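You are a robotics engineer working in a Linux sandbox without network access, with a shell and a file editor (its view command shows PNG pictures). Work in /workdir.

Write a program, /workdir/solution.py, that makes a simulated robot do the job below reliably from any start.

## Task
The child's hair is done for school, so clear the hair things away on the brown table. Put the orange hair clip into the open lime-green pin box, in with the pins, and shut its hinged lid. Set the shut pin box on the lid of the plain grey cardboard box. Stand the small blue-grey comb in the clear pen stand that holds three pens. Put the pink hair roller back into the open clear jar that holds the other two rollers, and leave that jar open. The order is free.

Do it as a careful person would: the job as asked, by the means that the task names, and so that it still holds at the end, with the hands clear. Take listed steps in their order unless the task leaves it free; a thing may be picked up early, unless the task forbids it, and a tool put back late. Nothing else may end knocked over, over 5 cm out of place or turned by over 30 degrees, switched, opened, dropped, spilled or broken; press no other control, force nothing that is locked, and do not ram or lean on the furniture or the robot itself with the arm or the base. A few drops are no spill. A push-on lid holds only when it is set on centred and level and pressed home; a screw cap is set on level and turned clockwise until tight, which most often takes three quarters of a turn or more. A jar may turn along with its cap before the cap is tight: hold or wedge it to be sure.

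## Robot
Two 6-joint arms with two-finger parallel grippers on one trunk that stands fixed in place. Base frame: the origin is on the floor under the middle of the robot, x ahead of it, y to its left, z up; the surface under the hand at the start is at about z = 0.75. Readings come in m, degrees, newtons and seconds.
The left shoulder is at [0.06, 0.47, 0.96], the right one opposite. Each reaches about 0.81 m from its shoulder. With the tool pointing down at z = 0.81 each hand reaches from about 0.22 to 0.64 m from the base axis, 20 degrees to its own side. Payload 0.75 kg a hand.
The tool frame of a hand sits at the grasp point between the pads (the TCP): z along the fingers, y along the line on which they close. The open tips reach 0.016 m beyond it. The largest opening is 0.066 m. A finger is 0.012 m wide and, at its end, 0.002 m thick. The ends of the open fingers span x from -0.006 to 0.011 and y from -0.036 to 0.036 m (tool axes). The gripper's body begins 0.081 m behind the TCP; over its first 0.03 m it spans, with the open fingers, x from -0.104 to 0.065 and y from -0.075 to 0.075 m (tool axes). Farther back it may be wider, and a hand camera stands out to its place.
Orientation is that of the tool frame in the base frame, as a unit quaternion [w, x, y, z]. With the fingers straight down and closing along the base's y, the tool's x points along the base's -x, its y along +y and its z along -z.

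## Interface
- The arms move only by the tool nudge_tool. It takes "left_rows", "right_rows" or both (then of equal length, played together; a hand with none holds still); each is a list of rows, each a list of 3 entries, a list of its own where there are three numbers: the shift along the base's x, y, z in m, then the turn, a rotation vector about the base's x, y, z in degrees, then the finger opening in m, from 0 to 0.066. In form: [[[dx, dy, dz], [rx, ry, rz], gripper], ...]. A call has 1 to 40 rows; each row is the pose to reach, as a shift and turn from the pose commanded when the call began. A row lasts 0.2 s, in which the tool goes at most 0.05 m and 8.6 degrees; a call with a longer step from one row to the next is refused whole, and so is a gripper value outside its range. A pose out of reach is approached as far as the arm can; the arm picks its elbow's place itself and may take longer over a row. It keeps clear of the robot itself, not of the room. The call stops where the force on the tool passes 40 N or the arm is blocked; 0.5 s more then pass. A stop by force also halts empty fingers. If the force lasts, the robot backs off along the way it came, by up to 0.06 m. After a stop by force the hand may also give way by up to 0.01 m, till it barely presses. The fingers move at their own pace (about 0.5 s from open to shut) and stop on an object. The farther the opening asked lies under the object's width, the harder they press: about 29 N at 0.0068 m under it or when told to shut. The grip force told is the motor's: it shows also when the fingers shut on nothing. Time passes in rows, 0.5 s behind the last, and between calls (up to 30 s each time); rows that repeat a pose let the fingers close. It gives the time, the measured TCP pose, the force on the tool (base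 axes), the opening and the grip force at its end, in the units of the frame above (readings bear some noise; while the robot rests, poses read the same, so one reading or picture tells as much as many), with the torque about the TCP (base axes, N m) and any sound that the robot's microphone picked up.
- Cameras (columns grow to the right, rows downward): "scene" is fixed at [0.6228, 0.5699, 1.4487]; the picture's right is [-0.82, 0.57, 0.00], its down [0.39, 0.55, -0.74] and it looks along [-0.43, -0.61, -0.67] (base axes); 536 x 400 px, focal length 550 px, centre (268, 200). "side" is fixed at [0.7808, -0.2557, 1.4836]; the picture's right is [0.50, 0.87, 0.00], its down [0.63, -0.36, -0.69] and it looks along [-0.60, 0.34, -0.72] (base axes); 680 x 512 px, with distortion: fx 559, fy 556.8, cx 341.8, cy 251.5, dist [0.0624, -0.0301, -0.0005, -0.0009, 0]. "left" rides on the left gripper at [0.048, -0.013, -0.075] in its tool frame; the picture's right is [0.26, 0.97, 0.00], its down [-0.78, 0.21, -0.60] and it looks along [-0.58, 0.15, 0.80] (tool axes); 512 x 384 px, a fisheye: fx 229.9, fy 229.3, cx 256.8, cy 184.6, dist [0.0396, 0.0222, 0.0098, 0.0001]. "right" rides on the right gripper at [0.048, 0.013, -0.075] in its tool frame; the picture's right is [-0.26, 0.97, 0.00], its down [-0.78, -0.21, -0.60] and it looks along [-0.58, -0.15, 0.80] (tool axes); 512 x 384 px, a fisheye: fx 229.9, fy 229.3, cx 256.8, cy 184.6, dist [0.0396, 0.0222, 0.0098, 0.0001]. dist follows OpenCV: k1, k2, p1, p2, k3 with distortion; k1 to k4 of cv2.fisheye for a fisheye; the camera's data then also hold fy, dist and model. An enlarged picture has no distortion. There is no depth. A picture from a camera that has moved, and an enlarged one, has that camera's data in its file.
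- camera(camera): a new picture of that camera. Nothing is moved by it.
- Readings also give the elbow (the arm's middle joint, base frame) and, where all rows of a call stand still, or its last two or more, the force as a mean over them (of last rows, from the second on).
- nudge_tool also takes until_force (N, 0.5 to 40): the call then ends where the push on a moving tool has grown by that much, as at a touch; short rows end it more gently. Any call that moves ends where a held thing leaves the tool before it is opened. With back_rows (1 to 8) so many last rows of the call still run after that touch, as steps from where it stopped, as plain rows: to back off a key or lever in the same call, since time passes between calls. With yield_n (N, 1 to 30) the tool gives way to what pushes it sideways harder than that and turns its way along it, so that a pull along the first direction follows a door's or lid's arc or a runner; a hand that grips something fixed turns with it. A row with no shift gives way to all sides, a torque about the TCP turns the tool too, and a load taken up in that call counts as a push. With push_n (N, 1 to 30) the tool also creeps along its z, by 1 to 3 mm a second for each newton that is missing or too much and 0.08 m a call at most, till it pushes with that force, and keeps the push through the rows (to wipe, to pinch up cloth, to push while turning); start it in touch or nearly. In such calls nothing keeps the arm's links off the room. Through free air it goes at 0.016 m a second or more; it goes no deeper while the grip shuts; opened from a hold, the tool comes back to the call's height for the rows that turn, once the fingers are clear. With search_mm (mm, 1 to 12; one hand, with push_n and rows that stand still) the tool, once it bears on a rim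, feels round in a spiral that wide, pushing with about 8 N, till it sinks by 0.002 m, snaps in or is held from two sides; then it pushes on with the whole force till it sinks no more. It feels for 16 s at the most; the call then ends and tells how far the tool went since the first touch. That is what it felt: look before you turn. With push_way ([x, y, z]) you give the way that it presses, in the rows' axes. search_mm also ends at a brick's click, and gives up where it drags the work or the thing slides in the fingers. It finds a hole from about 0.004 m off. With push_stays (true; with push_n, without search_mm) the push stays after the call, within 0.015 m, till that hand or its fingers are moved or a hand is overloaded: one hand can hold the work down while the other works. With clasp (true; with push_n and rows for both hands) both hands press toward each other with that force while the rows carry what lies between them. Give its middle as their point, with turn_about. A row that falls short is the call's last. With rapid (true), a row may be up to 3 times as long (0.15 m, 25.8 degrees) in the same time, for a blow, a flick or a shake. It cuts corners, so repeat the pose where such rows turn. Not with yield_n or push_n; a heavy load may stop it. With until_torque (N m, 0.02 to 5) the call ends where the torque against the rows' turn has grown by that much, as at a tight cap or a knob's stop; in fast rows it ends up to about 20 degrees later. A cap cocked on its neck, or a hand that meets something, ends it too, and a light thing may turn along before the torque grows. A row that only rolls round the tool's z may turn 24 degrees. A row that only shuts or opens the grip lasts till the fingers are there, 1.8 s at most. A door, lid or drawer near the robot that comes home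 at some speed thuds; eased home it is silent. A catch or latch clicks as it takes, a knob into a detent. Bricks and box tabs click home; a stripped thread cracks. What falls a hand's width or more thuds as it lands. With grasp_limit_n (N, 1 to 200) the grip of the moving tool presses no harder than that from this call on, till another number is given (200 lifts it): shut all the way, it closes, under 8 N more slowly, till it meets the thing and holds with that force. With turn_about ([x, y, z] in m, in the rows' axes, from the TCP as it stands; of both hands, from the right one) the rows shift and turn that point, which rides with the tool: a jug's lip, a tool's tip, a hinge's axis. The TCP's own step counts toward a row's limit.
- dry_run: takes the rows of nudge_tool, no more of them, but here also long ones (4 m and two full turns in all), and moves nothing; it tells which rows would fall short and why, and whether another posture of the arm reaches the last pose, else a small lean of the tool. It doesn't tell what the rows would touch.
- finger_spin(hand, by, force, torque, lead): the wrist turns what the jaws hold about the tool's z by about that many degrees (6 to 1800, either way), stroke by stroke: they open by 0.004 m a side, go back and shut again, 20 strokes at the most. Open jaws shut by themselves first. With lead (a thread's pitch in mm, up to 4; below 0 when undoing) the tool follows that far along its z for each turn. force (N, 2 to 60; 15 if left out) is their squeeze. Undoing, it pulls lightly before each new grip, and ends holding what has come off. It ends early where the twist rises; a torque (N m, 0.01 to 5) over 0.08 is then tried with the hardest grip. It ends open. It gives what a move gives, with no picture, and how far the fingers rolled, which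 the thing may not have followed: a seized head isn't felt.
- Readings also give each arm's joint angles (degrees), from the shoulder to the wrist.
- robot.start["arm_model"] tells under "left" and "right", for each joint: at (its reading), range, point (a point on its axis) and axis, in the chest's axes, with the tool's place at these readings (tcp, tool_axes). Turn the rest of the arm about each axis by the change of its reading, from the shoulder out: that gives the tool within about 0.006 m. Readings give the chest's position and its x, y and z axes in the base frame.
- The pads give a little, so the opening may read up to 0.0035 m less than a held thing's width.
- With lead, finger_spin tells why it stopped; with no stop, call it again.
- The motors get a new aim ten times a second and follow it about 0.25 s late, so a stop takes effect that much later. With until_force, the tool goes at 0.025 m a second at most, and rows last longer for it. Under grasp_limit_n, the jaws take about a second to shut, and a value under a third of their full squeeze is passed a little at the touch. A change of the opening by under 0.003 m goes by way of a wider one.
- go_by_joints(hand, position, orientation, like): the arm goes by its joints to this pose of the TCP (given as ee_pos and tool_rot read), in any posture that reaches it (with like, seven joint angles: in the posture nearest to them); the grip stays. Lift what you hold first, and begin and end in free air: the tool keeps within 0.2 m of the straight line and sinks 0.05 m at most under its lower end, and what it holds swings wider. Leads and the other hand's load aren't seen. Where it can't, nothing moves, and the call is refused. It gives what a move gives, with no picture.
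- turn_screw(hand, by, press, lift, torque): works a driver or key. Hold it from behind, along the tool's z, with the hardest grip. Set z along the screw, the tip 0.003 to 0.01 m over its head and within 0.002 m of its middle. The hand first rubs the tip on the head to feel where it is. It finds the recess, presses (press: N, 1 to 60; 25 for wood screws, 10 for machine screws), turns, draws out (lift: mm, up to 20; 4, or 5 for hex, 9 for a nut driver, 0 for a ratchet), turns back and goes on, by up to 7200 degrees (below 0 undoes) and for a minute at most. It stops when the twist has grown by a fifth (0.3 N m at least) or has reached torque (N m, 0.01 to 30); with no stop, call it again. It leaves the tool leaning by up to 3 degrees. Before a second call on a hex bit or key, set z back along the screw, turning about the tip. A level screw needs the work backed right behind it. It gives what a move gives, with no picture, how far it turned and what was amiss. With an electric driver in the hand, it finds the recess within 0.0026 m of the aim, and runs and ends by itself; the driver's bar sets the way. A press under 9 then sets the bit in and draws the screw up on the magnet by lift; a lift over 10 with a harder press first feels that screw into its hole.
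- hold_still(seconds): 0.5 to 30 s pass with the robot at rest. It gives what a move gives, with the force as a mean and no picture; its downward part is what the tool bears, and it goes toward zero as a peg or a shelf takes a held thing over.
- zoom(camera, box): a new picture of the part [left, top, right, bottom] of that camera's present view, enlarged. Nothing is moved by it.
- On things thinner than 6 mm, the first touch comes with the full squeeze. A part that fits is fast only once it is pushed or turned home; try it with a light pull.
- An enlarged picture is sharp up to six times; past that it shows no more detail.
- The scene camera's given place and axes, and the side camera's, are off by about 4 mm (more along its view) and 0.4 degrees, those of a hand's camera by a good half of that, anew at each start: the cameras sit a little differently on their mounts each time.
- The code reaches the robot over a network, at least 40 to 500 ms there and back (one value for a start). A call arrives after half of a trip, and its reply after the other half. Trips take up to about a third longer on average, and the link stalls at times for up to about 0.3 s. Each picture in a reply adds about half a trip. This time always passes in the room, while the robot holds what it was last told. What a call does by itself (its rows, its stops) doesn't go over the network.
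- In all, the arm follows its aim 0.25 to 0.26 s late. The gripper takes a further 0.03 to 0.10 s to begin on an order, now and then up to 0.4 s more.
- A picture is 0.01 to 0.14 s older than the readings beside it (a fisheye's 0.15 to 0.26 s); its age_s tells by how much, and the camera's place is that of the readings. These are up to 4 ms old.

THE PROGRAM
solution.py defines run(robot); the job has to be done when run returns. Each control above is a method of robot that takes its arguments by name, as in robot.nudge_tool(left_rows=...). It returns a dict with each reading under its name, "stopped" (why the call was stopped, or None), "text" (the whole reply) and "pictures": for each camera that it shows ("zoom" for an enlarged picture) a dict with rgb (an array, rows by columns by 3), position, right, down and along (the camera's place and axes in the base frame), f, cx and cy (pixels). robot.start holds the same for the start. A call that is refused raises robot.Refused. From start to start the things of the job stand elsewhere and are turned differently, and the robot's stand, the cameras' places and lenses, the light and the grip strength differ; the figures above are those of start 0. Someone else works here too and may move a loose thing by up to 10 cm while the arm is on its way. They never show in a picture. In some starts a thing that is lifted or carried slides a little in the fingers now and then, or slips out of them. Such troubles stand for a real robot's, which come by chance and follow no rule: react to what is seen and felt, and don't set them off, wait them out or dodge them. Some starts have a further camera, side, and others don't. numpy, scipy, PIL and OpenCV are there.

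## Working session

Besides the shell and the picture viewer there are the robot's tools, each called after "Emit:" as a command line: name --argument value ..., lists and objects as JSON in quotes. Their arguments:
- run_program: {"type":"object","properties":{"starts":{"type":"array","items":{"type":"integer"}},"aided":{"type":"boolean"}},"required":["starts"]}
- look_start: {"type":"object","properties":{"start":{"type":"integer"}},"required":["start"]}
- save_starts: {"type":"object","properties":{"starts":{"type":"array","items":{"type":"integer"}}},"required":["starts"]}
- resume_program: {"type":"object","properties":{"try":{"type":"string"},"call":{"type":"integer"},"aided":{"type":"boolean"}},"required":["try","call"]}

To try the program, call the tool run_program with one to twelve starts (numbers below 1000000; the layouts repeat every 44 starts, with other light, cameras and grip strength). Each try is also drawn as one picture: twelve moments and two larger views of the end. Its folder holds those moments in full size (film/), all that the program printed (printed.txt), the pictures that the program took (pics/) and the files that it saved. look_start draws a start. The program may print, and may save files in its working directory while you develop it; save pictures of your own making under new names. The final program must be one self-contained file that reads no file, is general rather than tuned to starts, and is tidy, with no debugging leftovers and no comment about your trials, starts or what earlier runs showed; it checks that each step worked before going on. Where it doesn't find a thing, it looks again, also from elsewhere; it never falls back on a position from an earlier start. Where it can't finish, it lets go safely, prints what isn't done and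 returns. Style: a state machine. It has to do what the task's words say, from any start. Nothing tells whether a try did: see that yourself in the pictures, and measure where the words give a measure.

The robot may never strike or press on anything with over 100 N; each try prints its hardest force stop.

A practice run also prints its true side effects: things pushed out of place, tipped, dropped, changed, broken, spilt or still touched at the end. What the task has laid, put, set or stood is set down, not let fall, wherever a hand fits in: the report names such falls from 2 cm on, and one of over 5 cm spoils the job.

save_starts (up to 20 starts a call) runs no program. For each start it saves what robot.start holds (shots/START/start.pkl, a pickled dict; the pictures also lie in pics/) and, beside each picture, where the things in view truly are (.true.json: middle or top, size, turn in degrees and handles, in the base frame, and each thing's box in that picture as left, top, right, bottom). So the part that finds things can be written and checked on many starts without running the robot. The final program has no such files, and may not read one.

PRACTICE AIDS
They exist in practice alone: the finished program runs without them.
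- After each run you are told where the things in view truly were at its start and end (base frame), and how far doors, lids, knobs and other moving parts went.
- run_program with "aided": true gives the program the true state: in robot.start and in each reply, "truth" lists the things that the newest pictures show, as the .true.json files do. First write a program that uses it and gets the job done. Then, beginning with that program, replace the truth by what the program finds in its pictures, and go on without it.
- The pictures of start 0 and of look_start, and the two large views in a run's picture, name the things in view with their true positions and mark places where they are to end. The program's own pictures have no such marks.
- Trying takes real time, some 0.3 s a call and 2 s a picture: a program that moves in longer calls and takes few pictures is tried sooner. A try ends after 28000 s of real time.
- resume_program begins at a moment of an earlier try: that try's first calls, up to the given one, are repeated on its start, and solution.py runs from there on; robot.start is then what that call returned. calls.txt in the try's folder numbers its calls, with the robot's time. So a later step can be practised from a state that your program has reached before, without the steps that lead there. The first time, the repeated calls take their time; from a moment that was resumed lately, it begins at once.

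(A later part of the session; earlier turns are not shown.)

Emit:
run_program --starts '[10,22,11,12,15,16,21,23]' --aided true

```text
start 10: the program ran to its end; ended at 643 s after 343 calls; force stops 1, the hardest at 40 N; side effects: none; picture: runs/033_start10/film.png
truly, at the start (base frame, m): orange hair clip middle [0.285, -0.158, 0.751], turned -63.0 degrees; pin box middle [0.434, 0.065, 0.76], turned 85.0 degrees; pin box lid middle [0.394, 0.068, 0.799], turned to 101.1 degrees (shut 0.0, open 115.0); gift box lid middle [0.59, 0.09, 0.811], turned -90.0 degrees; fine comb middle [0.301, 0.25, 0.751], turned -90.0 degrees; pen stand middle [0.47, 0.28, 0.788], turned -90.0 degrees; hair roller middle [0.337, -0.01, 0.78], turned -42.0 degrees; roller jar middle [0.45, 0.15, 0.794], turned -90.0 degrees; orange hair clip jaw middle [0.286, -0.16, 0.758], turned to -0.0 degrees (shut 0.0, open 26.0); hair pin middle [0.42, 0.066, 0.755], turned 90.0 degrees; hair pin middle [0.434, 0.065, 0.755], turned 85.0 degrees; hair pin middle [0.448, 0.063, 0.755], turned 80.0 degrees; pen middle [0.463, 0.253, 0.811], turned -91.0 degrees; hair roller middle [0.443, 0.163, 0.784], turned -145.0 degrees; pen middle [0.463, 0.286, 0.812], turned -87.0 degrees; hair roller middle [0.466, 0.15, 0.784], turned -145.0 degrees
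truly, at the end (base frame, m): orange hair clip middle [0.586, 0.089, 0.82], turned -83.0 degrees; pin box middle [0.592, 0.087, 0.823], turned 106.0 degrees; pin box lid middle [0.592, 0.087, 0.837], turned to -0.0 degrees (shut 0.0, open 115.0); gift box lid middle [0.59, 0.09, 0.811], turned -90.0 degrees; fine comb middle [0.456, 0.27, 0.801], turned 94.0 degrees; pen stand middle [0.47, 0.279, 0.788], turned -89.0 degrees; hair roller middle [0.443, 0.139, 0.784], turned -39.0 degrees; roller jar middle [0.45, 0.15, 0.794], turned -90.0 degrees; pen middle [0.464, 0.285, 0.813], turned -85.0 degrees; pen middle [0.48, 0.291, 0.808], turned -89.0 degrees; pen middle [0.463, 0.251, 0.811], turned -70.0 degrees; folded notice middle [0.574, 0.493, 0.765], its own corners [[0.49, 0.458, 0.75], [0.51, 0.442, 0.807], [0.611, 0.566, 0.807], [0.591, 0.583, 0.75]], 53% lying open; hair roller middle [0.443, 0.164, 0.784], turned -145.0 degrees; hair piece middle [0.56, -0.275, 0.753], its own corners [[0.541, -0.135, 0.753], [0.521, -0.375, 0.753], [0.593, -0.415, 0.753], [0.579, -0.135, 0.753]], 100% lying open; charging plug middle [0.574, 0.295, 0.753], turned 141.0 degrees; hair roller middle [0.466, 0.15, 0.784], turned -145.0 degrees
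truly, parts that move: pin box lid turns from 0 (shut) to 115 (open) degrees: 101.1 at the start, 0 to 101.1 on the way, -0 at the end; orange hair clip jaw turns from 0 (shut) to 26 (open) degrees: -0 at the start, -0 to -0 on the way, -0 at the end; section clip jaw turns from 0 (shut) to 26 (open) degrees: -0 at the start, -0 to -0 on the way, -0 at the end

start 22: the program ran to its end; ended at 491 s after 260 calls; force stops 0; side effects: none; picture: runs/033_start22/film.png
truly, at the start (base frame, m): orange hair clip middle [0.233, -0.108, 0.751], turned 90.0 degrees; pin box middle [0.375, -0.13, 0.76], turned -155.0 degrees; pin box lid middle [0.392, -0.165, 0.799], turned to 101.1 degrees (shut 0.0, open 115.0); gift box lid middle [0.54, 0.04, 0.811], turned -90.0 degrees; fine comb middle [0.251, 0.2, 0.751], turned -90.0 degrees; pen stand middle [0.42, 0.23, 0.788], turned -90.0 degrees; hair roller middle [0.257, -0.018, 0.78], turned 84.0 degrees; roller jar middle [0.4, 0.1, 0.794], turned -90.0 degrees; pen middle [0.413, 0.203, 0.811], turned -91.0 degrees; hair roller middle [0.392, 0.113, 0.784], turned -145.0 degrees; pen middle [0.413, 0.236, 0.812], turned -87.0 degrees; hair roller middle [0.416, 0.1, 0.784], turned -145.0 degrees; pen middle [0.43, 0.242, 0.808], turned -89.0 degrees; orange hair clip jaw middle [0.233, -0.105, 0.758], turned to -0.0 degrees (shut 0.0, open 26.0); gift box middle [0.54, 0.04, 0.779], turned -90.0 degrees; hair pin middle [0.369, -0.116, 0.755], turned -160.0 degrees
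truly, at the end (base frame, m): orange hair clip middle [0.543, 0.039, 0.82], turned 136.0 degrees; pin box middle [0.543, 0.035, 0.823], turned 179.0 degrees; pin box lid middle [0.543, 0.036, 0.837], turned to -0.0 degrees (shut 0.0, open 115.0); gift box lid middle [0.54, 0.04, 0.811], turned -90.0 degrees; fine comb middle [0.405, 0.225, 0.801], turned -88.0 degrees; pen stand middle [0.42, 0.23, 0.788], turned -90.0 degrees; hair roller middle [0.389, 0.09, 0.784], turned 83.0 degrees; roller jar middle [0.398, 0.1, 0.794], turned -91.0 degrees; pen middle [0.414, 0.236, 0.813], turned -86.0 degrees; pen middle [0.43, 0.242, 0.808], turned -89.0 degrees; folded notice middle [0.524, 0.443, 0.765], its own corners [[0.44, 0.408, 0.75], [0.46, 0.392, 0.807], [0.561, 0.516, 0.807], [0.541, 0.533, 0.75]], 53% lying open; pen middle [0.413, 0.203, 0.811], turned -91.0 degrees; hair piece middle [0.51, -0.325, 0.753], its own corners [[0.491, -0.185, 0.753], [0.471, -0.425, 0.753], [0.543, -0.465, 0.753], [0.529, -0.185, 0.753]], 100% lying open; hairbrush middle [0.598, -0.358, 0.77], turned -90.0 degrees; charging plug middle [0.524, 0.245, 0.753], turned 141.0 degrees; phone middle [0.596, 0.352, 0.754], turned 141.0 degrees
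truly, parts that move: pin box lid turns from 0 (shut) to 115 (open) degrees: 101.1 at the start, 0 to 101.5 on the way, -0 at the end; orange hair clip jaw turns from 0 (shut) to 26 (open) degrees: -0 at the start, -0 to -0 on the way, -0 at the end; section clip jaw turns from 0 (shut) to 26 (open) degrees: -0 at the start, -0 to -0 on the way, -0 at the end

start 11: the program ran to its end; ended at 598 s after 308 calls; force stops 0; side effects: none; picture: runs/033_start11/film.png
truly, at the start (base frame, m): orange hair clip middle [0.504, -0.155, 0.751], turned -166.0 degrees; pin box middle [0.545, -0.055, 0.76], turned -164.0 degrees; pin box lid middle [0.555, -0.093, 0.799], turned to 101.1 degrees (shut 0.0, open 115.0); gift box lid middle [0.601, 0.092, 0.811], turned -45.0 degrees; fine comb middle [0.284, 0.001, 0.751], turned -45.0 degrees; pen stand middle [0.382, 0.142, 0.788], turned -45.0 degrees; hair roller middle [0.446, -0.102, 0.78], turned -178.0 degrees; roller jar middle [0.46, 0.036, 0.794], turned -45.0 degrees; pen middle [0.373, 0.141, 0.812], turned -42.0 degrees; pen middle [0.396, 0.118, 0.811], turned -46.0 degrees; pen middle [0.381, 0.157, 0.808], turned -44.0 degrees; hair roller middle [0.445, 0.04, 0.784], turned -99.0 degrees; hair roller middle [0.471, 0.046, 0.784], turned -99.0 degrees; charging plug middle [0.444, 0.225, 0.753], turned -174.0 degrees; orange hair clip jaw middle [0.501, -0.156, 0.758], turned to -0.0 degrees (shut 0.0, open 26.0); hair pin middle [0.548, -0.067, 0.755], turned -159.0 degrees
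truly, at the end (base frame, m): orange hair clip middle [0.6, 0.087, 0.82], turned 115.0 degrees; pin box middle [0.604, 0.088, 0.823], turned 164.0 degrees; pin box lid middle [0.604, 0.089, 0.837], turned to -0.0 degrees (shut 0.0, open 115.0); gift box lid middle [0.601, 0.092, 0.811], turned -45.0 degrees; fine comb middle [0.378, 0.125, 0.807], turned -44.0 degrees; pen stand middle [0.382, 0.142, 0.788], turned -45.0 degrees; hair roller middle [0.461, 0.024, 0.784], turned -174.0 degrees; roller jar middle [0.458, 0.036, 0.794], turned -44.0 degrees; folded notice middle [0.304, 0.366, 0.765], its own corners [[0.27, 0.282, 0.75], [0.295, 0.284, 0.807], [0.279, 0.443, 0.807], [0.253, 0.441, 0.75]], 53% lying open; phone middle [0.419, 0.352, 0.754], turned -174.0 degrees; pen middle [0.381, 0.157, 0.808], turned -44.0 degrees; charging plug middle [0.444, 0.225, 0.753], turned -174.0 degrees; pen middle [0.373, 0.141, 0.813], turned -41.0 degrees; pen middle [0.396, 0.118, 0.812], turned -46.0 degrees; right wardrobe door middle [-0.001, 0.811, 1.019], turned to 0.0 degrees (shut 0.0, open 88.0)
truly, parts that move: pin box lid turns from 0 (shut) to 115 (open) degrees: 101.1 at the start, 0 to 101.1 on the way, -0 at the end; orange hair clip jaw turns from 0 (shut) to 26 (open) degrees: -0 at the start, -0 to -0 on the way, -0 at the end; right wardrobe door turns from 0 (shut) to 88 (open) degrees: 0 at the start, 0 to 0 on the way, 0 at the end; card wallet flap turns from 0 (shut) to 170 (open) degrees: -0 at the start, -0 to -0 on the way, -0 at the end

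start 12: the program ran to its end; ended at 404 s after 194 calls; force stops 0; side effects: none; picture: runs/033_start12/film.png
truly, at the start (base frame, m): orange hair clip middle [0.375, -0.285, 0.751], turned -152.0 degrees; pin box middle [0.432, -0.003, 0.76], turned 86.0 degrees; pin box lid middle [0.392, 0.0, 0.799], turned to 101.1 degrees (shut 0.0, open 115.0); gift box lid middle [0.54, 0.04, 0.811], turned -90.0 degrees; fine comb middle [0.251, 0.2, 0.751], turned -90.0 degrees; pen stand middle [0.42, 0.23, 0.788], turned -90.0 degrees; hair roller middle [0.292, 0.074, 0.78], turned -41.0 degrees; roller jar middle [0.4, 0.1, 0.794], turned -90.0 degrees; pen middle [0.413, 0.203, 0.811], turned -91.0 degrees; pen middle [0.413, 0.236, 0.812], turned -87.0 degrees; pen middle [0.43, 0.242, 0.808], turned -89.0 degrees; hair roller middle [0.392, 0.114, 0.784], turned -145.0 degrees; hair roller middle [0.415, 0.1, 0.784], turned -145.0 degrees; charging plug middle [0.524, 0.245, 0.753], turned 141.0 degrees; hair pin middle [0.418, -0.002, 0.755], turned 91.0 degrees; hair pin middle [0.432, -0.003, 0.755], turned 86.0 degrees
truly, at the end (base frame, m): orange hair clip middle [0.541, 0.042, 0.82], turned 123.0 degrees; pin box middle [0.542, 0.043, 0.823], turned 74.0 degrees; pin box lid middle [0.543, 0.042, 0.837], turned to -0.0 degrees (shut 0.0, open 115.0); gift box lid middle [0.54, 0.04, 0.811], turned -90.0 degrees; fine comb middle [0.405, 0.22, 0.804], turned -90.0 degrees; pen stand middle [0.42, 0.23, 0.788], turned -90.0 degrees; hair roller middle [0.394, 0.089, 0.784], turned -26.0 degrees; roller jar middle [0.4, 0.1, 0.794], turned -90.0 degrees; pen middle [0.414, 0.236, 0.813], turned -86.0 degrees; pen middle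 [0.43, 0.242, 0.808], turned -89.0 degrees; folded notice middle [0.523, 0.444, 0.765], its own corners [[0.44, 0.408, 0.75], [0.46, 0.392, 0.807], [0.561, 0.516, 0.807], [0.541, 0.533, 0.75]], 53% lying open; pen middle [0.414, 0.203, 0.812], turned -92.0 degrees; hair piece middle [0.51, -0.325, 0.753], its own corners [[0.491, -0.185, 0.753], [0.471, -0.425, 0.753], [0.543, -0.465, 0.753], [0.529, -0.185, 0.753]], 100% lying open; hairbrush middle [0.598, -0.358, 0.77], turned -90.0 degrees; charging plug middle [0.524, 0.245, 0.753], turned 141.0 degrees; phone middle [0.596, 0.353, 0.754], turned 141.0 degrees
truly, parts that move: pin box lid turns from 0 (shut) to 115 (open) degrees: 101.1 at the start, -0 to 101.1 on the way, -0 at the end; orange hair clip jaw turns from 0 (shut) to 26 (open) degrees: -0 at the start, -0 to -0 on the way, -0 at the end; section clip jaw turns from 0 (shut) to 26 (open) degrees: -0 at the start, -0 to -0 on the way, -0 at the end

start 15: the program ran to its end; ended at 586 s after 285 calls; force stops 0; side effects: none; picture: runs/033_start15/film.png
truly, at the start (base frame, m): orange hair clip middle [0.451, -0.162, 0.751], turned -97.0 degrees; pin box middle [0.415, -0.081, 0.76], turned 25.0 degrees; pin box lid middle [0.399, -0.045, 0.799], turned to 101.1 degrees (shut 0.0, open 115.0); gift box lid middle [0.54, 0.04, 0.811], turned -90.0 degrees; fine comb middle [0.251, 0.2, 0.751], turned -90.0 degrees; pen stand middle [0.42, 0.23, 0.788], turned -90.0 degrees; hair roller middle [0.312, -0.008, 0.78], turned -148.0 degrees; roller jar middle [0.4, 0.1, 0.794], turned -90.0 degrees; pen middle [0.413, 0.203, 0.811], turned -91.0 degrees; pen middle [0.413, 0.236, 0.812], turned -87.0 degrees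; hair pin middle [0.421, -0.095, 0.755], turned 20.0 degrees; hair pin middle [0.415, -0.082, 0.755], turned 25.0 degrees; hair roller middle [0.392, 0.114, 0.784], turned -145.0 degrees; hair pin middle [0.41, -0.069, 0.755], turned 30.0 degrees; pen middle [0.43, 0.242, 0.808], turned -89.0 degrees; orange hair clip jaw middle [0.451, -0.165, 0.758], turned to -0.0 degrees (shut 0.0, open 26.0)
truly, at the end (base frame, m): orange hair clip middle [0.534, 0.045, 0.82], turned 155.0 degrees; pin box middle [0.539, 0.042, 0.823], turned 16.0 degrees; pin box lid middle [0.539, 0.042, 0.837], turned to -0.0 degrees (shut 0.0, open 115.0); gift box lid middle [0.54, 0.04, 0.811], turned -90.0 degrees; fine comb middle [0.251, 0.2, 0.751], turned -90.0 degrees; pen stand middle [0.42, 0.23, 0.788], turned -90.0 degrees; hair roller middle [0.394, 0.089, 0.784], turned -166.0 degrees; roller jar middle [0.4, 0.1, 0.794], turned -89.0 degrees; pen middle [0.413, 0.236, 0.812], turned -87.0 degrees; pen middle [0.43, 0.242, 0.808], turned -89.0 degrees; folded notice middle [0.523, 0.444, 0.765], its own corners [[0.44, 0.408, 0.75], [0.46, 0.392, 0.807], [0.561, 0.516, 0.807], [0.541, 0.533, 0.75]], 53% lying open; pen middle [0.413, 0.203, 0.811], turned -91.0 degrees; hair piece middle [0.51, -0.325, 0.753], its own corners [[0.491, -0.185, 0.753], [0.471, -0.425, 0.753], [0.543, -0.465, 0.753], [0.529, -0.185, 0.753]], 100% lying open; hairbrush middle [0.598, -0.358, 0.77], turned -90.0 degrees; charging plug middle [0.524, 0.245, 0.753], turned 141.0 degrees; phone middle [0.596, 0.353, 0.754], turned 141.0 degrees
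truly, parts that move: pin box lid turns from 0 (shut) to 115 (open) degrees: 101.1 at the start, 0 to 101.1 on the way, -0 at the end; orange hair clip jaw turns from 0 (shut) to 26 (open) degrees: -0 at the start, -0 to -0 on the way, -0 at the end; section clip jaw turns from 0 (shut) to 26 (open) degrees: -0 at the start, -0 to -0 on the way, -0 at the end

start 16: the program ran to its end; ended at 494 s after 261 calls; force stops 0; side effects: none; picture: runs/033_start16/film.png
truly, at the start (base frame, m): orange hair clip middle [0.43, -0.106, 0.751], turned 165.0 degrees; pin box middle [0.308, -0.132, 0.76], turned 108.0 degrees; pin box lid middle [0.271, -0.145, 0.799], turned to 101.1 degrees (shut 0.0, open 115.0); gift box lid middle [0.54, 0.04, 0.811], turned -90.0 degrees; fine comb middle [0.251, 0.2, 0.751], turned -90.0 degrees; pen stand middle [0.42, 0.23, 0.788], turned -90.0 degrees; hair roller middle [0.226, -0.026, 0.78], turned -167.0 degrees; roller jar middle [0.4, 0.1, 0.794], turned -90.0 degrees; pen middle [0.413, 0.203, 0.811], turned -91.0 degrees; hair roller middle [0.392, 0.114, 0.784], turned -145.0 degrees; pen middle [0.413, 0.236, 0.812], turned -87.0 degrees; hair roller middle [0.415, 0.1, 0.784], turned -145.0 degrees; pen middle [0.43, 0.242, 0.808], turned -89.0 degrees; gift box middle [0.54, 0.04, 0.779], turned -90.0 degrees; hair pin middle [0.296, -0.136, 0.755], turned 113.0 degrees; hair pin middle [0.309, -0.132, 0.755], turned 108.0 degrees
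truly, at the end (base frame, m): orange hair clip middle [0.544, 0.049, 0.82], turned -170.0 degrees; pin box middle [0.542, 0.043, 0.823], turned 75.0 degrees; pin box lid middle [0.542, 0.043, 0.837], turned to -0.0 degrees (shut 0.0, open 115.0); gift box lid middle [0.54, 0.04, 0.811], turned -90.0 degrees; fine comb middle [0.404, 0.222, 0.801], turned -90.0 degrees; pen stand middle [0.42, 0.23, 0.788], turned -90.0 degrees; hair roller middle [0.393, 0.085, 0.784], turned -152.0 degrees; roller jar middle [0.403, 0.097, 0.794], turned -89.0 degrees; pen middle [0.414, 0.236, 0.813], turned -86.0 degrees; pen middle [0.43, 0.242, 0.808], turned -89.0 degrees; folded notice middle [0.523, 0.444, 0.765], its own corners [[0.44, 0.408, 0.75], [0.46, 0.392, 0.807], [0.561, 0.516, 0.807], [0.541, 0.533, 0.75]], 53% lying open; pen middle [0.414, 0.203, 0.812], turned -91.0 degrees; hair piece middle [0.51, -0.325, 0.753], its own corners [[0.491, -0.185, 0.753], [0.471, -0.425, 0.753], [0.543, -0.465, 0.753], [0.529, -0.185, 0.753]], 100% lying open; hairbrush middle [0.598, -0.358, 0.77], turned -90.0 degrees; charging plug middle [0.524, 0.245, 0.753], turned 141.0 degrees; phone middle [0.596, 0.353, 0.754], turned 141.0 degrees
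truly, parts that move: pin box lid turns from 0 (shut) to 115 (open) degrees: 101.1 at the start, 0 to 101.1 on the way, -0 at the end; orange hair clip jaw turns from 0 (shut) to 26 (open) degrees: -0 at the start, -0 to -0 on the way, -0 at the end; section clip jaw turns from 0 (shut) to 26 (open) degrees: -0 at the start, -0 to -0 on the way, -0 at the end

start 21: the program ran to its end; ended at 469 s after 227 calls; force stops 0; side effects: none; picture: runs/033_start21/film.png
truly, at the start (base frame, m): orange hair clip middle [0.397, -0.188, 0.751], turned 66.0 degrees; pin box middle [0.332, -0.167, 0.76], turned 105.0 degrees; pin box lid middle [0.294, -0.178, 0.799], turned to 101.1 degrees (shut 0.0, open 115.0); gift box lid middle [0.54, -0.06, 0.811], turned -90.0 degrees; fine comb middle [0.251, 0.1, 0.751], turned -90.0 degrees; pen stand middle [0.42, 0.13, 0.788], turned -90.0 degrees; hair roller middle [0.232, -0.18, 0.78], turned -22.0 degrees; roller jar middle [0.4, 0.0, 0.794], turned -90.0 degrees; pen middle [0.413, 0.103, 0.811], turned -91.0 degrees; hair roller middle [0.392, 0.013, 0.784], turned -145.0 degrees; pen middle [0.413, 0.136, 0.812], turned -87.0 degrees; hair roller middle [0.415, 0.0, 0.784], turned -145.0 degrees; pen middle [0.43, 0.142, 0.808], turned -89.0 degrees; gift box middle [0.54, -0.06, 0.779], turned -90.0 degrees; hair pin middle [0.347, -0.164, 0.755], turned 100.0 degrees; hair pin middle [0.333, -0.167, 0.755], turned 105.0 degrees
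truly, at the end (base frame, m): orange hair clip middle [0.544, -0.059, 0.82], turned 41.0 degrees; pin box middle [0.542, -0.058, 0.823], turned 88.0 degrees; pin box lid middle [0.542, -0.058, 0.837], turned to -0.0 degrees (shut 0.0, open 115.0); gift box lid middle [0.54, -0.06, 0.811], turned -90.0 degrees; fine comb middle [0.405, 0.124, 0.801], turned -89.0 degrees; pen stand middle [0.42, 0.13, 0.788], turned -90.0 degrees; hair roller middle [0.397, -0.015, 0.784], turned -36.0 degrees; roller jar middle [0.402, -0.003, 0.794], turned -89.0 degrees; hair piece middle [0.51, -0.425, 0.753], its own corners [[0.491, -0.285, 0.753], [0.471, -0.525, 0.753], [0.543, -0.565, 0.753], [0.529, -0.285, 0.753]], 100% lying open; folded notice middle [0.524, 0.343, 0.765], its own corners [[0.44, 0.308, 0.75], [0.46, 0.292, 0.807], [0.561, 0.416, 0.807], [0.541, 0.433, 0.75]], 53% lying open; hairbrush middle [0.598, -0.458, 0.77], turned -90.0 degrees; pen middle [0.414, 0.136, 0.813], turned -86.0 degrees; pen middle [0.43, 0.142, 0.808], turned -89.0 degrees; hair band middle [0.575, -0.303, 0.752]; pen middle [0.413, 0.103, 0.812], turned -90.0 degrees
truly, parts that move: pin box lid turns from 0 (shut) to 115 (open) degrees: 101.1 at the start, 0 to 104.1 on the way, -0 at the end; orange hair clip jaw turns from 0 (shut) to 26 (open) degrees: -0 at the start, -0 to -0 on the way, -0 at the end

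start 23: the program ran to its end; ended at 705 s after 347 calls; force stops 0; side effects: none; picture: runs/033_start23/film.png
truly, at the start (base frame, m): orange hair clip middle [0.3, -0.037, 0.751], turned 49.0 degrees; pin box middle [0.465, -0.047, 0.76], turned -115.0 degrees; pin box lid middle [0.5, -0.064, 0.799], turned to 101.1 degrees (shut 0.0, open 115.0); gift box lid middle [0.59, 0.19, 0.811], turned -90.0 degrees; fine comb middle [0.301, 0.35, 0.751], turned -90.0 degrees; pen stand middle [0.47, 0.38, 0.788], turned -90.0 degrees; hair roller middle [0.329, 0.125, 0.78], turned 103.0 degrees; roller jar middle [0.45, 0.25, 0.794], turned -90.0 degrees; orange hair clip jaw middle [0.302, -0.035, 0.758], turned to -0.0 degrees (shut 0.0, open 26.0); pen middle [0.463, 0.353, 0.811], turned -91.0 degrees; hair roller middle [0.442, 0.264, 0.784], turned -145.0 degrees; hair roller middle [0.465, 0.25, 0.784], turned -145.0 degrees; pen middle [0.463, 0.386, 0.812], turned -87.0 degrees; pen middle [0.48, 0.392, 0.808], turned -89.0 degrees; hair pin middle [0.451, -0.041, 0.755], turned -120.0 degrees; hair pin middle [0.464, -0.047, 0.755], turned -115.0 degrees
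truly, at the end (base frame, m): orange hair clip middle [0.592, 0.183, 0.82], turned 34.0 degrees; pin box middle [0.592, 0.188, 0.823], turned -90.0 degrees; pin box lid middle [0.591, 0.188, 0.837], turned to -0.0 degrees (shut 0.0, open 115.0); gift box lid middle [0.59, 0.19, 0.811], turned -90.0 degrees; fine comb middle [0.301, 0.35, 0.751], turned -90.0 degrees; pen stand middle [0.47, 0.38, 0.788], turned -90.0 degrees; hair roller middle [0.444, 0.236, 0.784], turned 148.0 degrees; roller jar middle [0.45, 0.249, 0.794], turned -90.0 degrees; pen middle [0.463, 0.386, 0.812], turned -87.0 degrees; pen middle [0.463, 0.353, 0.811], turned -91.0 degrees; pen middle [0.48, 0.392, 0.808], turned -89.0 degrees; hair roller middle [0.442, 0.263, 0.784], turned -143.0 degrees; hair roller middle [0.465, 0.249, 0.784], turned -144.0 degrees; charging plug middle [0.574, 0.395, 0.753], turned 141.0 degrees; folded notice middle [0.573, 0.594, 0.765], its own corners [[0.49, 0.558, 0.75], [0.51, 0.542, 0.807], [0.611, 0.666, 0.807], [0.591, 0.683, 0.75]], 53% lying open
truly, parts that move: pin box lid turns from 0 (shut) to 115 (open) degrees: 101.1 at the start, 0 to 101.1 on the way, -0 at the end; orange hair clip jaw turns from 0 (shut) to 26 (open) degrees: -0 at the start, -0 to -0 on the way, -0 at the end; section clip jaw turns from 0 (shut) to 26 (open) degrees: -0 at the start, -0 to -0 on the way, -0 at the end
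```

```bash
cd /workdir/dev; python3 rep.py 33 | head -150; ls /workdir/runs | tail -20
```

```text
##### 033_start10
  roller>jar l5.6 | comb>stand l3.6
      !! stopped 74 stopped in row 2 (left hand): the force on the tool passed its limit at 40 e134
  clip>pin r3.8
      follow clip #103 [ 0.2 -2.1] -0.1° q0.14
      follow clip #107 LOST [0. 0.] 0.0° q0.14
      follow clip #108 LOST [0. 0.] 0.0° q0.14
      Trouble: the clip is no longer where it was
      pin box (431,57) 86° q0.41 | grey box (586,83) -0° q0.49 | jar (447,142) 0° q0.49 | stand (467,271) 1° q0.47 | clip (283,-163) 118° q0.33
  clip>pin r3.8
      follow clip #131 [-1. 0.7] -0.4° q0.14
      follow clip #135 LOST [0. 0.] 0.0° q0.14
      follow clip #136 LOST [0. 0.] 0.0° q0.14
      Trouble: the clip is no longer where it was
      pin box (432,58) 86° q0.40 | grey box (586,83) 0° q0.49 | jar (447,142) 0° q0.49 | stand (467,271) 1° q0.40 | clip (283,-163) 118° q0.33
  clip>pin r3.9
      follow clip #159 [-0.4 -0.4] -0.8° q0.14
      follow clip #163 LOST [0. 0.] 0.0° q0.14
      follow clip #164 LOST [0. 0.] 0.0° q0.14
      Trouble: the clip is no longer where it was
      pin box (431,58) 85° q0.40 | grey box (586,83) 0° q0.49 | jar (447,142) 0° q0.49 | stand (467,271) 1° q0.47 | clip (283,-164) 117° q0.34
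  clip>pin r3.8
      follow clip #187 [ 0. -1.] 0.1° q0.14
      follow clip #191 LOST [0. 0.] 0.0° q0.14
      follow clip #192 LOST [0. 0.] 0.0° q0.14
      Trouble: the clip is no longer where it was
      pin box (431,58) 86° q0.40 | grey box (586,83) 0° q0.49 | jar (447,142) 0° q0.50 | stand (467,270) 1° q0.40 | clip (283,-164) 117° q0.33
  clip>pin r4.1
      follow clip #215 [-0.2 0. ] 0.0° q0.16
      follow clip #219 [1.5 1.5] -1.8° q0.13
      hold #228 SLID 11.5 q 0.12 0.13 0.21 [-6.7 1.2 9.6] 19.2°
      hold #231 SLID 11.1 q 0.27 0.38 0.42 [ 0. 0.4 -5.6] 2.3°
  pin box>lid l0.4 | pin box> l8.3 | pin box>grey l4.6
      real 602 s, cpu 79 s, calls 344 looks 233 272 276F 282F 284F
##### 033_start11
  roller> r8.4 | roller>jar l5.2 | comb>stand l2.8 | clip>pin r4.6
      hold #158 SLID 11.0 q 0.28 0.44 0.42 [ 0.6 0.5 -3.2] 2.3°
  pin box>lid r0.5 | pin box> r10.4
      !! stopped 208 stopped in row 7 (right hand): the held thing left the tool; the commanded e48
      Trouble: the right arm stopped: stopped in row 7 (right hand): the held thing left the tool; the commanded pose is now the measured one
      follow pin box #230 [-19.5 -8.3] -0.9° q0.40 lid 0.0
      pin box (526,-56) -166° q0.40 | grey box (602,95) 45° q0.43 | jar (459,40) 0° q0.38 | stand (384,146) 45° q0.39
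  pin box> r8.5
      lowered #256 err [ 3.2 2.8 -0.5] 0.8°
  pin box>grey l4.8
      lowered #298 err [ 2.7 -2.1 -0.2] 1.3°
      real 591 s, cpu 62 s, calls 309 looks 222F 274 282F
##### 033_start12
  roller>jar l5.5 | comb>stand l3.3 | clip>pin r4.0 | pin box>lid r0.5
      follow pin box #148 [ 4.1 -0.5] -0.5° q0.48 lid 1.2
  pin box>grey r4.8
      lowered #183 err [ 2.9 2.9 -0.9] 1.6°
      real 385 s, cpu 39 s, calls 195 looks 67F 74F 76F 155F 164F 169
##### 033_start15
      pin box (418,-78) 24° q0.42 | grey box (543,43) -0° q0.49 | jar (404,102) 0° q0.47 | comb (254,203) 0° q0.38 | clip (454,-160) 82° q0.33 | roller (315
  roller>jar l5.6 | clip>pin r2.9
      hold #76 SLID 11.1 q 0.28 0.39 0.43 [ 1.7 1. -6.6] 18.9°
      hold #80 SLID 11.1 q 0.35 0.43 0.47 [-2. -1.2 4.1] -14.6°
      hold #83 SLID 11.1 q 0.35 0.48 0.49 [ 0.7 1.1 -4.4] 7.0°
      lowered #90 err [1.1 2. 3.9] 0.9°
  pin box>lid r0.4
      follow pin box #119 [ 2.4 -3.5] 0.4° q0.36 lid 0.4
  pin box>grey r5.3
      Trouble: no way is seen to stand the comb in the pen stand
      follow grey box #173 [-0.5 0.9] 0.0° q0.25
      Trouble: no way is seen to stand the comb in the pen stand
      Trouble: no way is seen to stand the comb in the pen stand
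      Trouble: no way is seen to stand the comb in the pen stand
      follow grey box #230 [-0.7 -0.4] -0.0° q0.25
      Trouble: no way is seen to stand the comb in the pen stand
      follow grey box #249 [ 0.7 -0.5] -0.3° q0.25
      Trouble: no way is seen to stand the comb in the pen stand
      follow grey box #267 [-0.3 -0.3] -0.3° q0.25
      Trouble: no way is seen to stand the comb in the pen stand
      follow grey box #285 [0.4 0.7] 0.1° q0.25
      Trouble: no way is seen to stand the comb in the pen stand
      Not done: stand the comb in the pen stand
      real 565 s, cpu 77 s, calls 286 looks 
##### 033_start16
  roller>jar l5.3 | comb>stand l3.6
      hold #82 SLID 28.1 q 0.30 0.41 0.40 [-1.9 -0.2 5.2] -0.4°
  clip>pin r2.6
      hold #121 SLID 11.4 q 0.35 0.48 0.51 [ 0.6 0. -2.7] 9.4°
  pin box>lid r2.2
      follow pin box #155 [3.4 2.2] -0.1° q0.48 lid 1.7
  pin box>grey r4.9
      !! stopped 172 stopped in row 8 (right hand): the held thing left the tool; the commanded e116
      Trouble: the right arm stopped: stopped in row 8 (right hand): the held thing left the tool; the commanded pose is now the measured one
      follow pin box #193 [ 19.7 -48.3] -2.0° q0.39 lid 0.0
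      pin box (338,-179) 107° q0.39 | grey box (548,39) -0° q0.46 | jar (411,97) 0° q0.50 | stand (429,231) 0° q0.43
  pin box>grey r5.0
      >> #202-203 orange hair clip [-10. -3. 0.] yaw -138.0 -138.0 tilt 0
      >> #202-203 pin box [-10. -3. 0.] yaw 107.0 107.0 tilt 0
      Trouble: something is in the hand's way
      follow pin box #222 [-7.6 -1. ] -0.3° q0.40 lid 0.0
      pin box (330,-180) 107° q0.40 | grey box (548,39) -0° q0.47 | jar (412,97) 0° q0.50 | stand (429,230) 0° q0.42
  pin box>grey r5.0
      hold #240 SLID 58.9 q 0.31 0.49 0.50 [ 0.1 -0.3 -0. ] -6.4°
      real 505 s, cpu 57 s, calls 262 looks 76 242
##### 033_start21
  roller> r8.9 | roller>jar l5.6 | comb>stand l3.5
      lowered #107 err [-0.3 -0.6 4.5] 0.3°
  clip>pin r3.0
      hold #152 SLID 11.5 q 0.36 0.50 0.55 [ 1.4 0.7 -5.2] 12.6°
  pin box>lid r1.0 | pin box>grey r4.6
      real 465 s, cpu 48 s, calls 228 looks 110F
##### 033_start22
  roller>jar l5.3 | comb>stand l3.5 | pin box> r5.5 | clip> r8.9
      follow clip #134 [-1. 1.1] -0.0° q0.24
      hold #146 SLID 49.5 q 0.19 0.36 0.37 [-4.7 0.7 9. ] 12.2°
      lowered #156 err [ 0.6 1.4 -4.8] 0.7°
      follow clip #166 [ 7.3 -3.8] 0.5° q0.35
  clip>pin r2.9
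      hold #185 SLID 11.5 q 0.27 0.36 0.44 [ 1. 1.9 -8.3] 11.4°
  pin box>lid r0.5
      >> #208-209 orange hair clip [4. 7. 0.] yaw 107.0 108.0 tilt 0
      >> #208-209 pin box [4. 7. 0.] yaw 151.0 151.0 tilt 0
      follow pin box #218 [4.9 7.1] 0.2° q0.45 lid 2.6
  pin box>grey l4.5
      real 497 s, cpu 65 s, calls 261 looks 68 74F 76 138 144F
##### 033_start23
      pin box (472,-46) -114° q0.47 | grey box (596,188) 0° q0.44 | jar (458,247) 0° q0.42 | comb (312,344) 0° q0.54 | clip (311,-37) -131° q0.45 | roller (
  roller>jar l5.8 | clip>pin r2.8
      hold #78 SLID 11.3 q 0.24 0.33 0.29 [-0.9 -0.3 3.3] 0.9°
      hold #81 SLID 10.9 q 0.30 0.38 0.42 [ 1.6 0.4 -5.1] 5.6°
      hold #83 SLID 10.9 q 0.29 0.39 0.42 [-1.3 -0.8 6.6] 0.9°
  pin box>lid r1.5 | pin box> r8.0
      lowered #146 err [ 2.3 3.5 -1.4] 1.1°
  pin box>grey l4.4
      !! stopped 174 stopped in row 9 (left hand): the held thing left the tool; the commanded p e59
      Trouble: the left arm stopped: stopped in row 9 (left hand): the held thing left the tool; the commanded pose is now the measured one
      follow pin box #195 [25.6 47.5] 12.5° q0.48 lid 0.0
      pin box (472,30) -78° q0.48 | grey box (596,187) 0° q0.44 | jar (459,245) 0° q0.47 | comb (312,345) -0° q0.54
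  pin box>grey l4.4
      Trouble: no way is seen to stand the comb in the pen stand
      follow grey box #253 [ 1.8 -0.6] 0.3° q0.21
      Trouble: no way is seen to stand the comb in the pen stand
      follow grey box #272 [0.3 0.3] -0.2° q0.22
      Trouble: no way is seen to stand the comb in the pen stand
      follow grey box #291 [-0.7 0.1] 0.2° q0.21
      Trouble: no way is seen to stand the comb in the pen stand
      follow grey box #309 [0.9 0. ] 0.2° q0.22
      Trouble: no way is seen to stand the comb in the pen stand
      follow grey box #328 [-0.4 0.2] -0.4° q0.21
      Trouble: no way is seen to stand the comb in the pen stand
      follow grey box #347 [0.9 0.2] 0.1° q0.23
      Trouble: no way is seen to stand the comb in the pen stand
      Not done: stand the comb in the pen stand
      real 642 s, cpu 81 s, calls 348 looks 
031_start24
031_start3
031_start30
031_start38
032_start10
032_start18
032_start22
032_start35
032_start38
032_start6
032_start7
032_start8
033_start10
033_start11
033_start12
033_start15
033_start16
033_start21
033_start22
033_start23
```

```bash
cd /workdir/dev; cut -c1-330 ../runs/033_start15/out.txt | head -30; echo; cut -c1-330 ../runs/033_start23/out.txt | head -12; cat s5.py; cat v2.py
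```

```text
== survey None call 0
  rings 2 [-8.3 14.7 15.1  1. ]
   pin box (418,-78) 24° q0.42 | grey box (543,43) -0° q0.49 | jar (404,102) 0° q0.47 | comb (254,203) 0° q0.38 | clip (454,-160) 82° q0.33 | roller (315,-5) 0° q0.37
== choose None call 20
  plan roller roller -> jar left 5.6 (315,-5,52) tilt 24 az -105 cam up => (397,92,73) tilt 24 az -120 cam up
== pick roller call 20
  follow roller #23  [0.1 0.1] 0.0° q0.35 
  follow roller #27  [ 0.1 -0. ] 0.0° q0.38 
  lowered #30 err [ 1.  -1.3 -0.8] 0.3°
  grip #32 20.9 z 51.1
== deliver roller call 34
  hold #35  20.9 q 0.24 0.25 0.25 [-0.2 -0.1 -0.8] -3.6°
  placing jar (396,91,72) tilt 24 az -120 cam up rel [ -6.9 -10.3  21. ] 0.0s
  hold #38  20.9 q 0.28 0.29 0.30 [ 0.3 -0.5 -0.6] -0.2°
  confirm jar True [0.1 0.1] q0.32
  placing jar (396,91,72) tilt 24 az -120 cam up rel [ -6.9 -10.3  21. ] 0.0s
  lowered #46 err [ 0.6  0.2 -0.5] 0.2°
== verify roller call 50
  follow jar #56  [-0.3  1. ] 0.0° q0.50 
  rings 3 [ -8.3  14.   -6.5 -10.8  15.3  -0. ]
  stowed roller True
== choose roller call 56
  plan clip clip -> pin box right 2.9 (454,-161,2) tilt 10 az 82 cam up => (419,-78,14) tilt 10 az 159 cam up
== pick clip call 57
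  follow clip #60  [ 0.6 -0.2] 2.5° q0.32 
  follow clip #64  [0.4 0.6] -0.8° q0.31 
  touch #68 True z 3.4 F 9.1
  lowered #68 err [-0.2  1.1  1.5] 0.5°
  grip #70 11.2 z 3.4
== deliver clip call 72

== survey None call 0
  rings 2 [-7.  13.  16.2 -0.3]
   pin box (472,-46) -114° q0.47 | grey box (596,188) 0° q0.44 | jar (458,247) 0° q0.42 | comb (312,344) 0° q0.54 | clip (311,-37) -131° q0.45 | roller (340,123) 0° q0.48
== choose None call 19
  plan roller roller -> jar left 5.8 (340,123,52) tilt 24 az -165 cam up => (453,235,73) tilt 24 az -120 cam up
== pick roller call 19
  jump #22 [-0.4  3.3  0.1] [0.1 0.2 0. ] m0.85 elbow 79
  follow roller #22  [ 0.2 -0.2] 0.0° q0.58 
  follow roller #26  [ 0.1 -0.2] 0.0° q0.58 
  lowered #30 err [0.9 0.3 0.1] 0.2°
  grip #32 20.6 z 49.5
== deliver roller call 34
# finds things in the first survey of logged runs. s5.py 'glob' names...
from vw import *
for d in sorted(glob.glob('/workdir/runs/'+sys.argv[1])):
    run=d.split('/')[-1]; V=run_views(run); L=pickle.load(open(d+'/log.pkl','rb')); C=[l for l in L if l[0]!='note']
    n0=[i for i,l in enumerate(C) if 'scene' in l[2]['pictures']][1]; u=unpack(C[n0][2]); sv=View(u['pictures']['scene'])
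    W=[sv]+[v for n,v in sorted(V.items()) if v.info['ok'] and not v.things]
    T={}
    for i in range(n0+14):
        for t in C[i][2].get('truth') or []:
            if not(t['name']=='hair roller' and t['foot_top_z'][0]>0.752): T[t['name']]=t
    S=Scene(); out=''
    for n in CONVINCING:
        if sys.argv[2:] and n not in sys.argv[2:]: continue
        ok=S.find(n,W)
        out+=' | %s '%n+('%s q%.2f'%(((S.pose(n).p[:2]-T[NAMES[n]]['centre'][:2])*1e3).round() if NAMES[n] in T else '?',S.things[n].quality) if ok else 'NONE')
        if ok and n=='clip': out+=' %.0f°'%(wrap(S.pose(n).yaw-T[NAMES[n]]['yaw']*RAD)/RAD)
    print(run,len(W),out,flush=True)
# v2.py RUN x y z size [calls]: raw crops of the survey views about a point
from vw import *
if __name__=='__main__':
  ims=[];lab=[]
  for spec in sys.argv[1:]:
    run,x,y,z,size=spec.split(','); V=run_views(run); X=np.array([float(x),float(y),float(z)])
    for n in sorted(V)[:6]:
        ims.append(show(V[n],float(size),X,px=200,marks=False)); lab.append('%s #%d'%(run[-2:],n))
  sheet(ims,6,'../v/a.png',lab)
```

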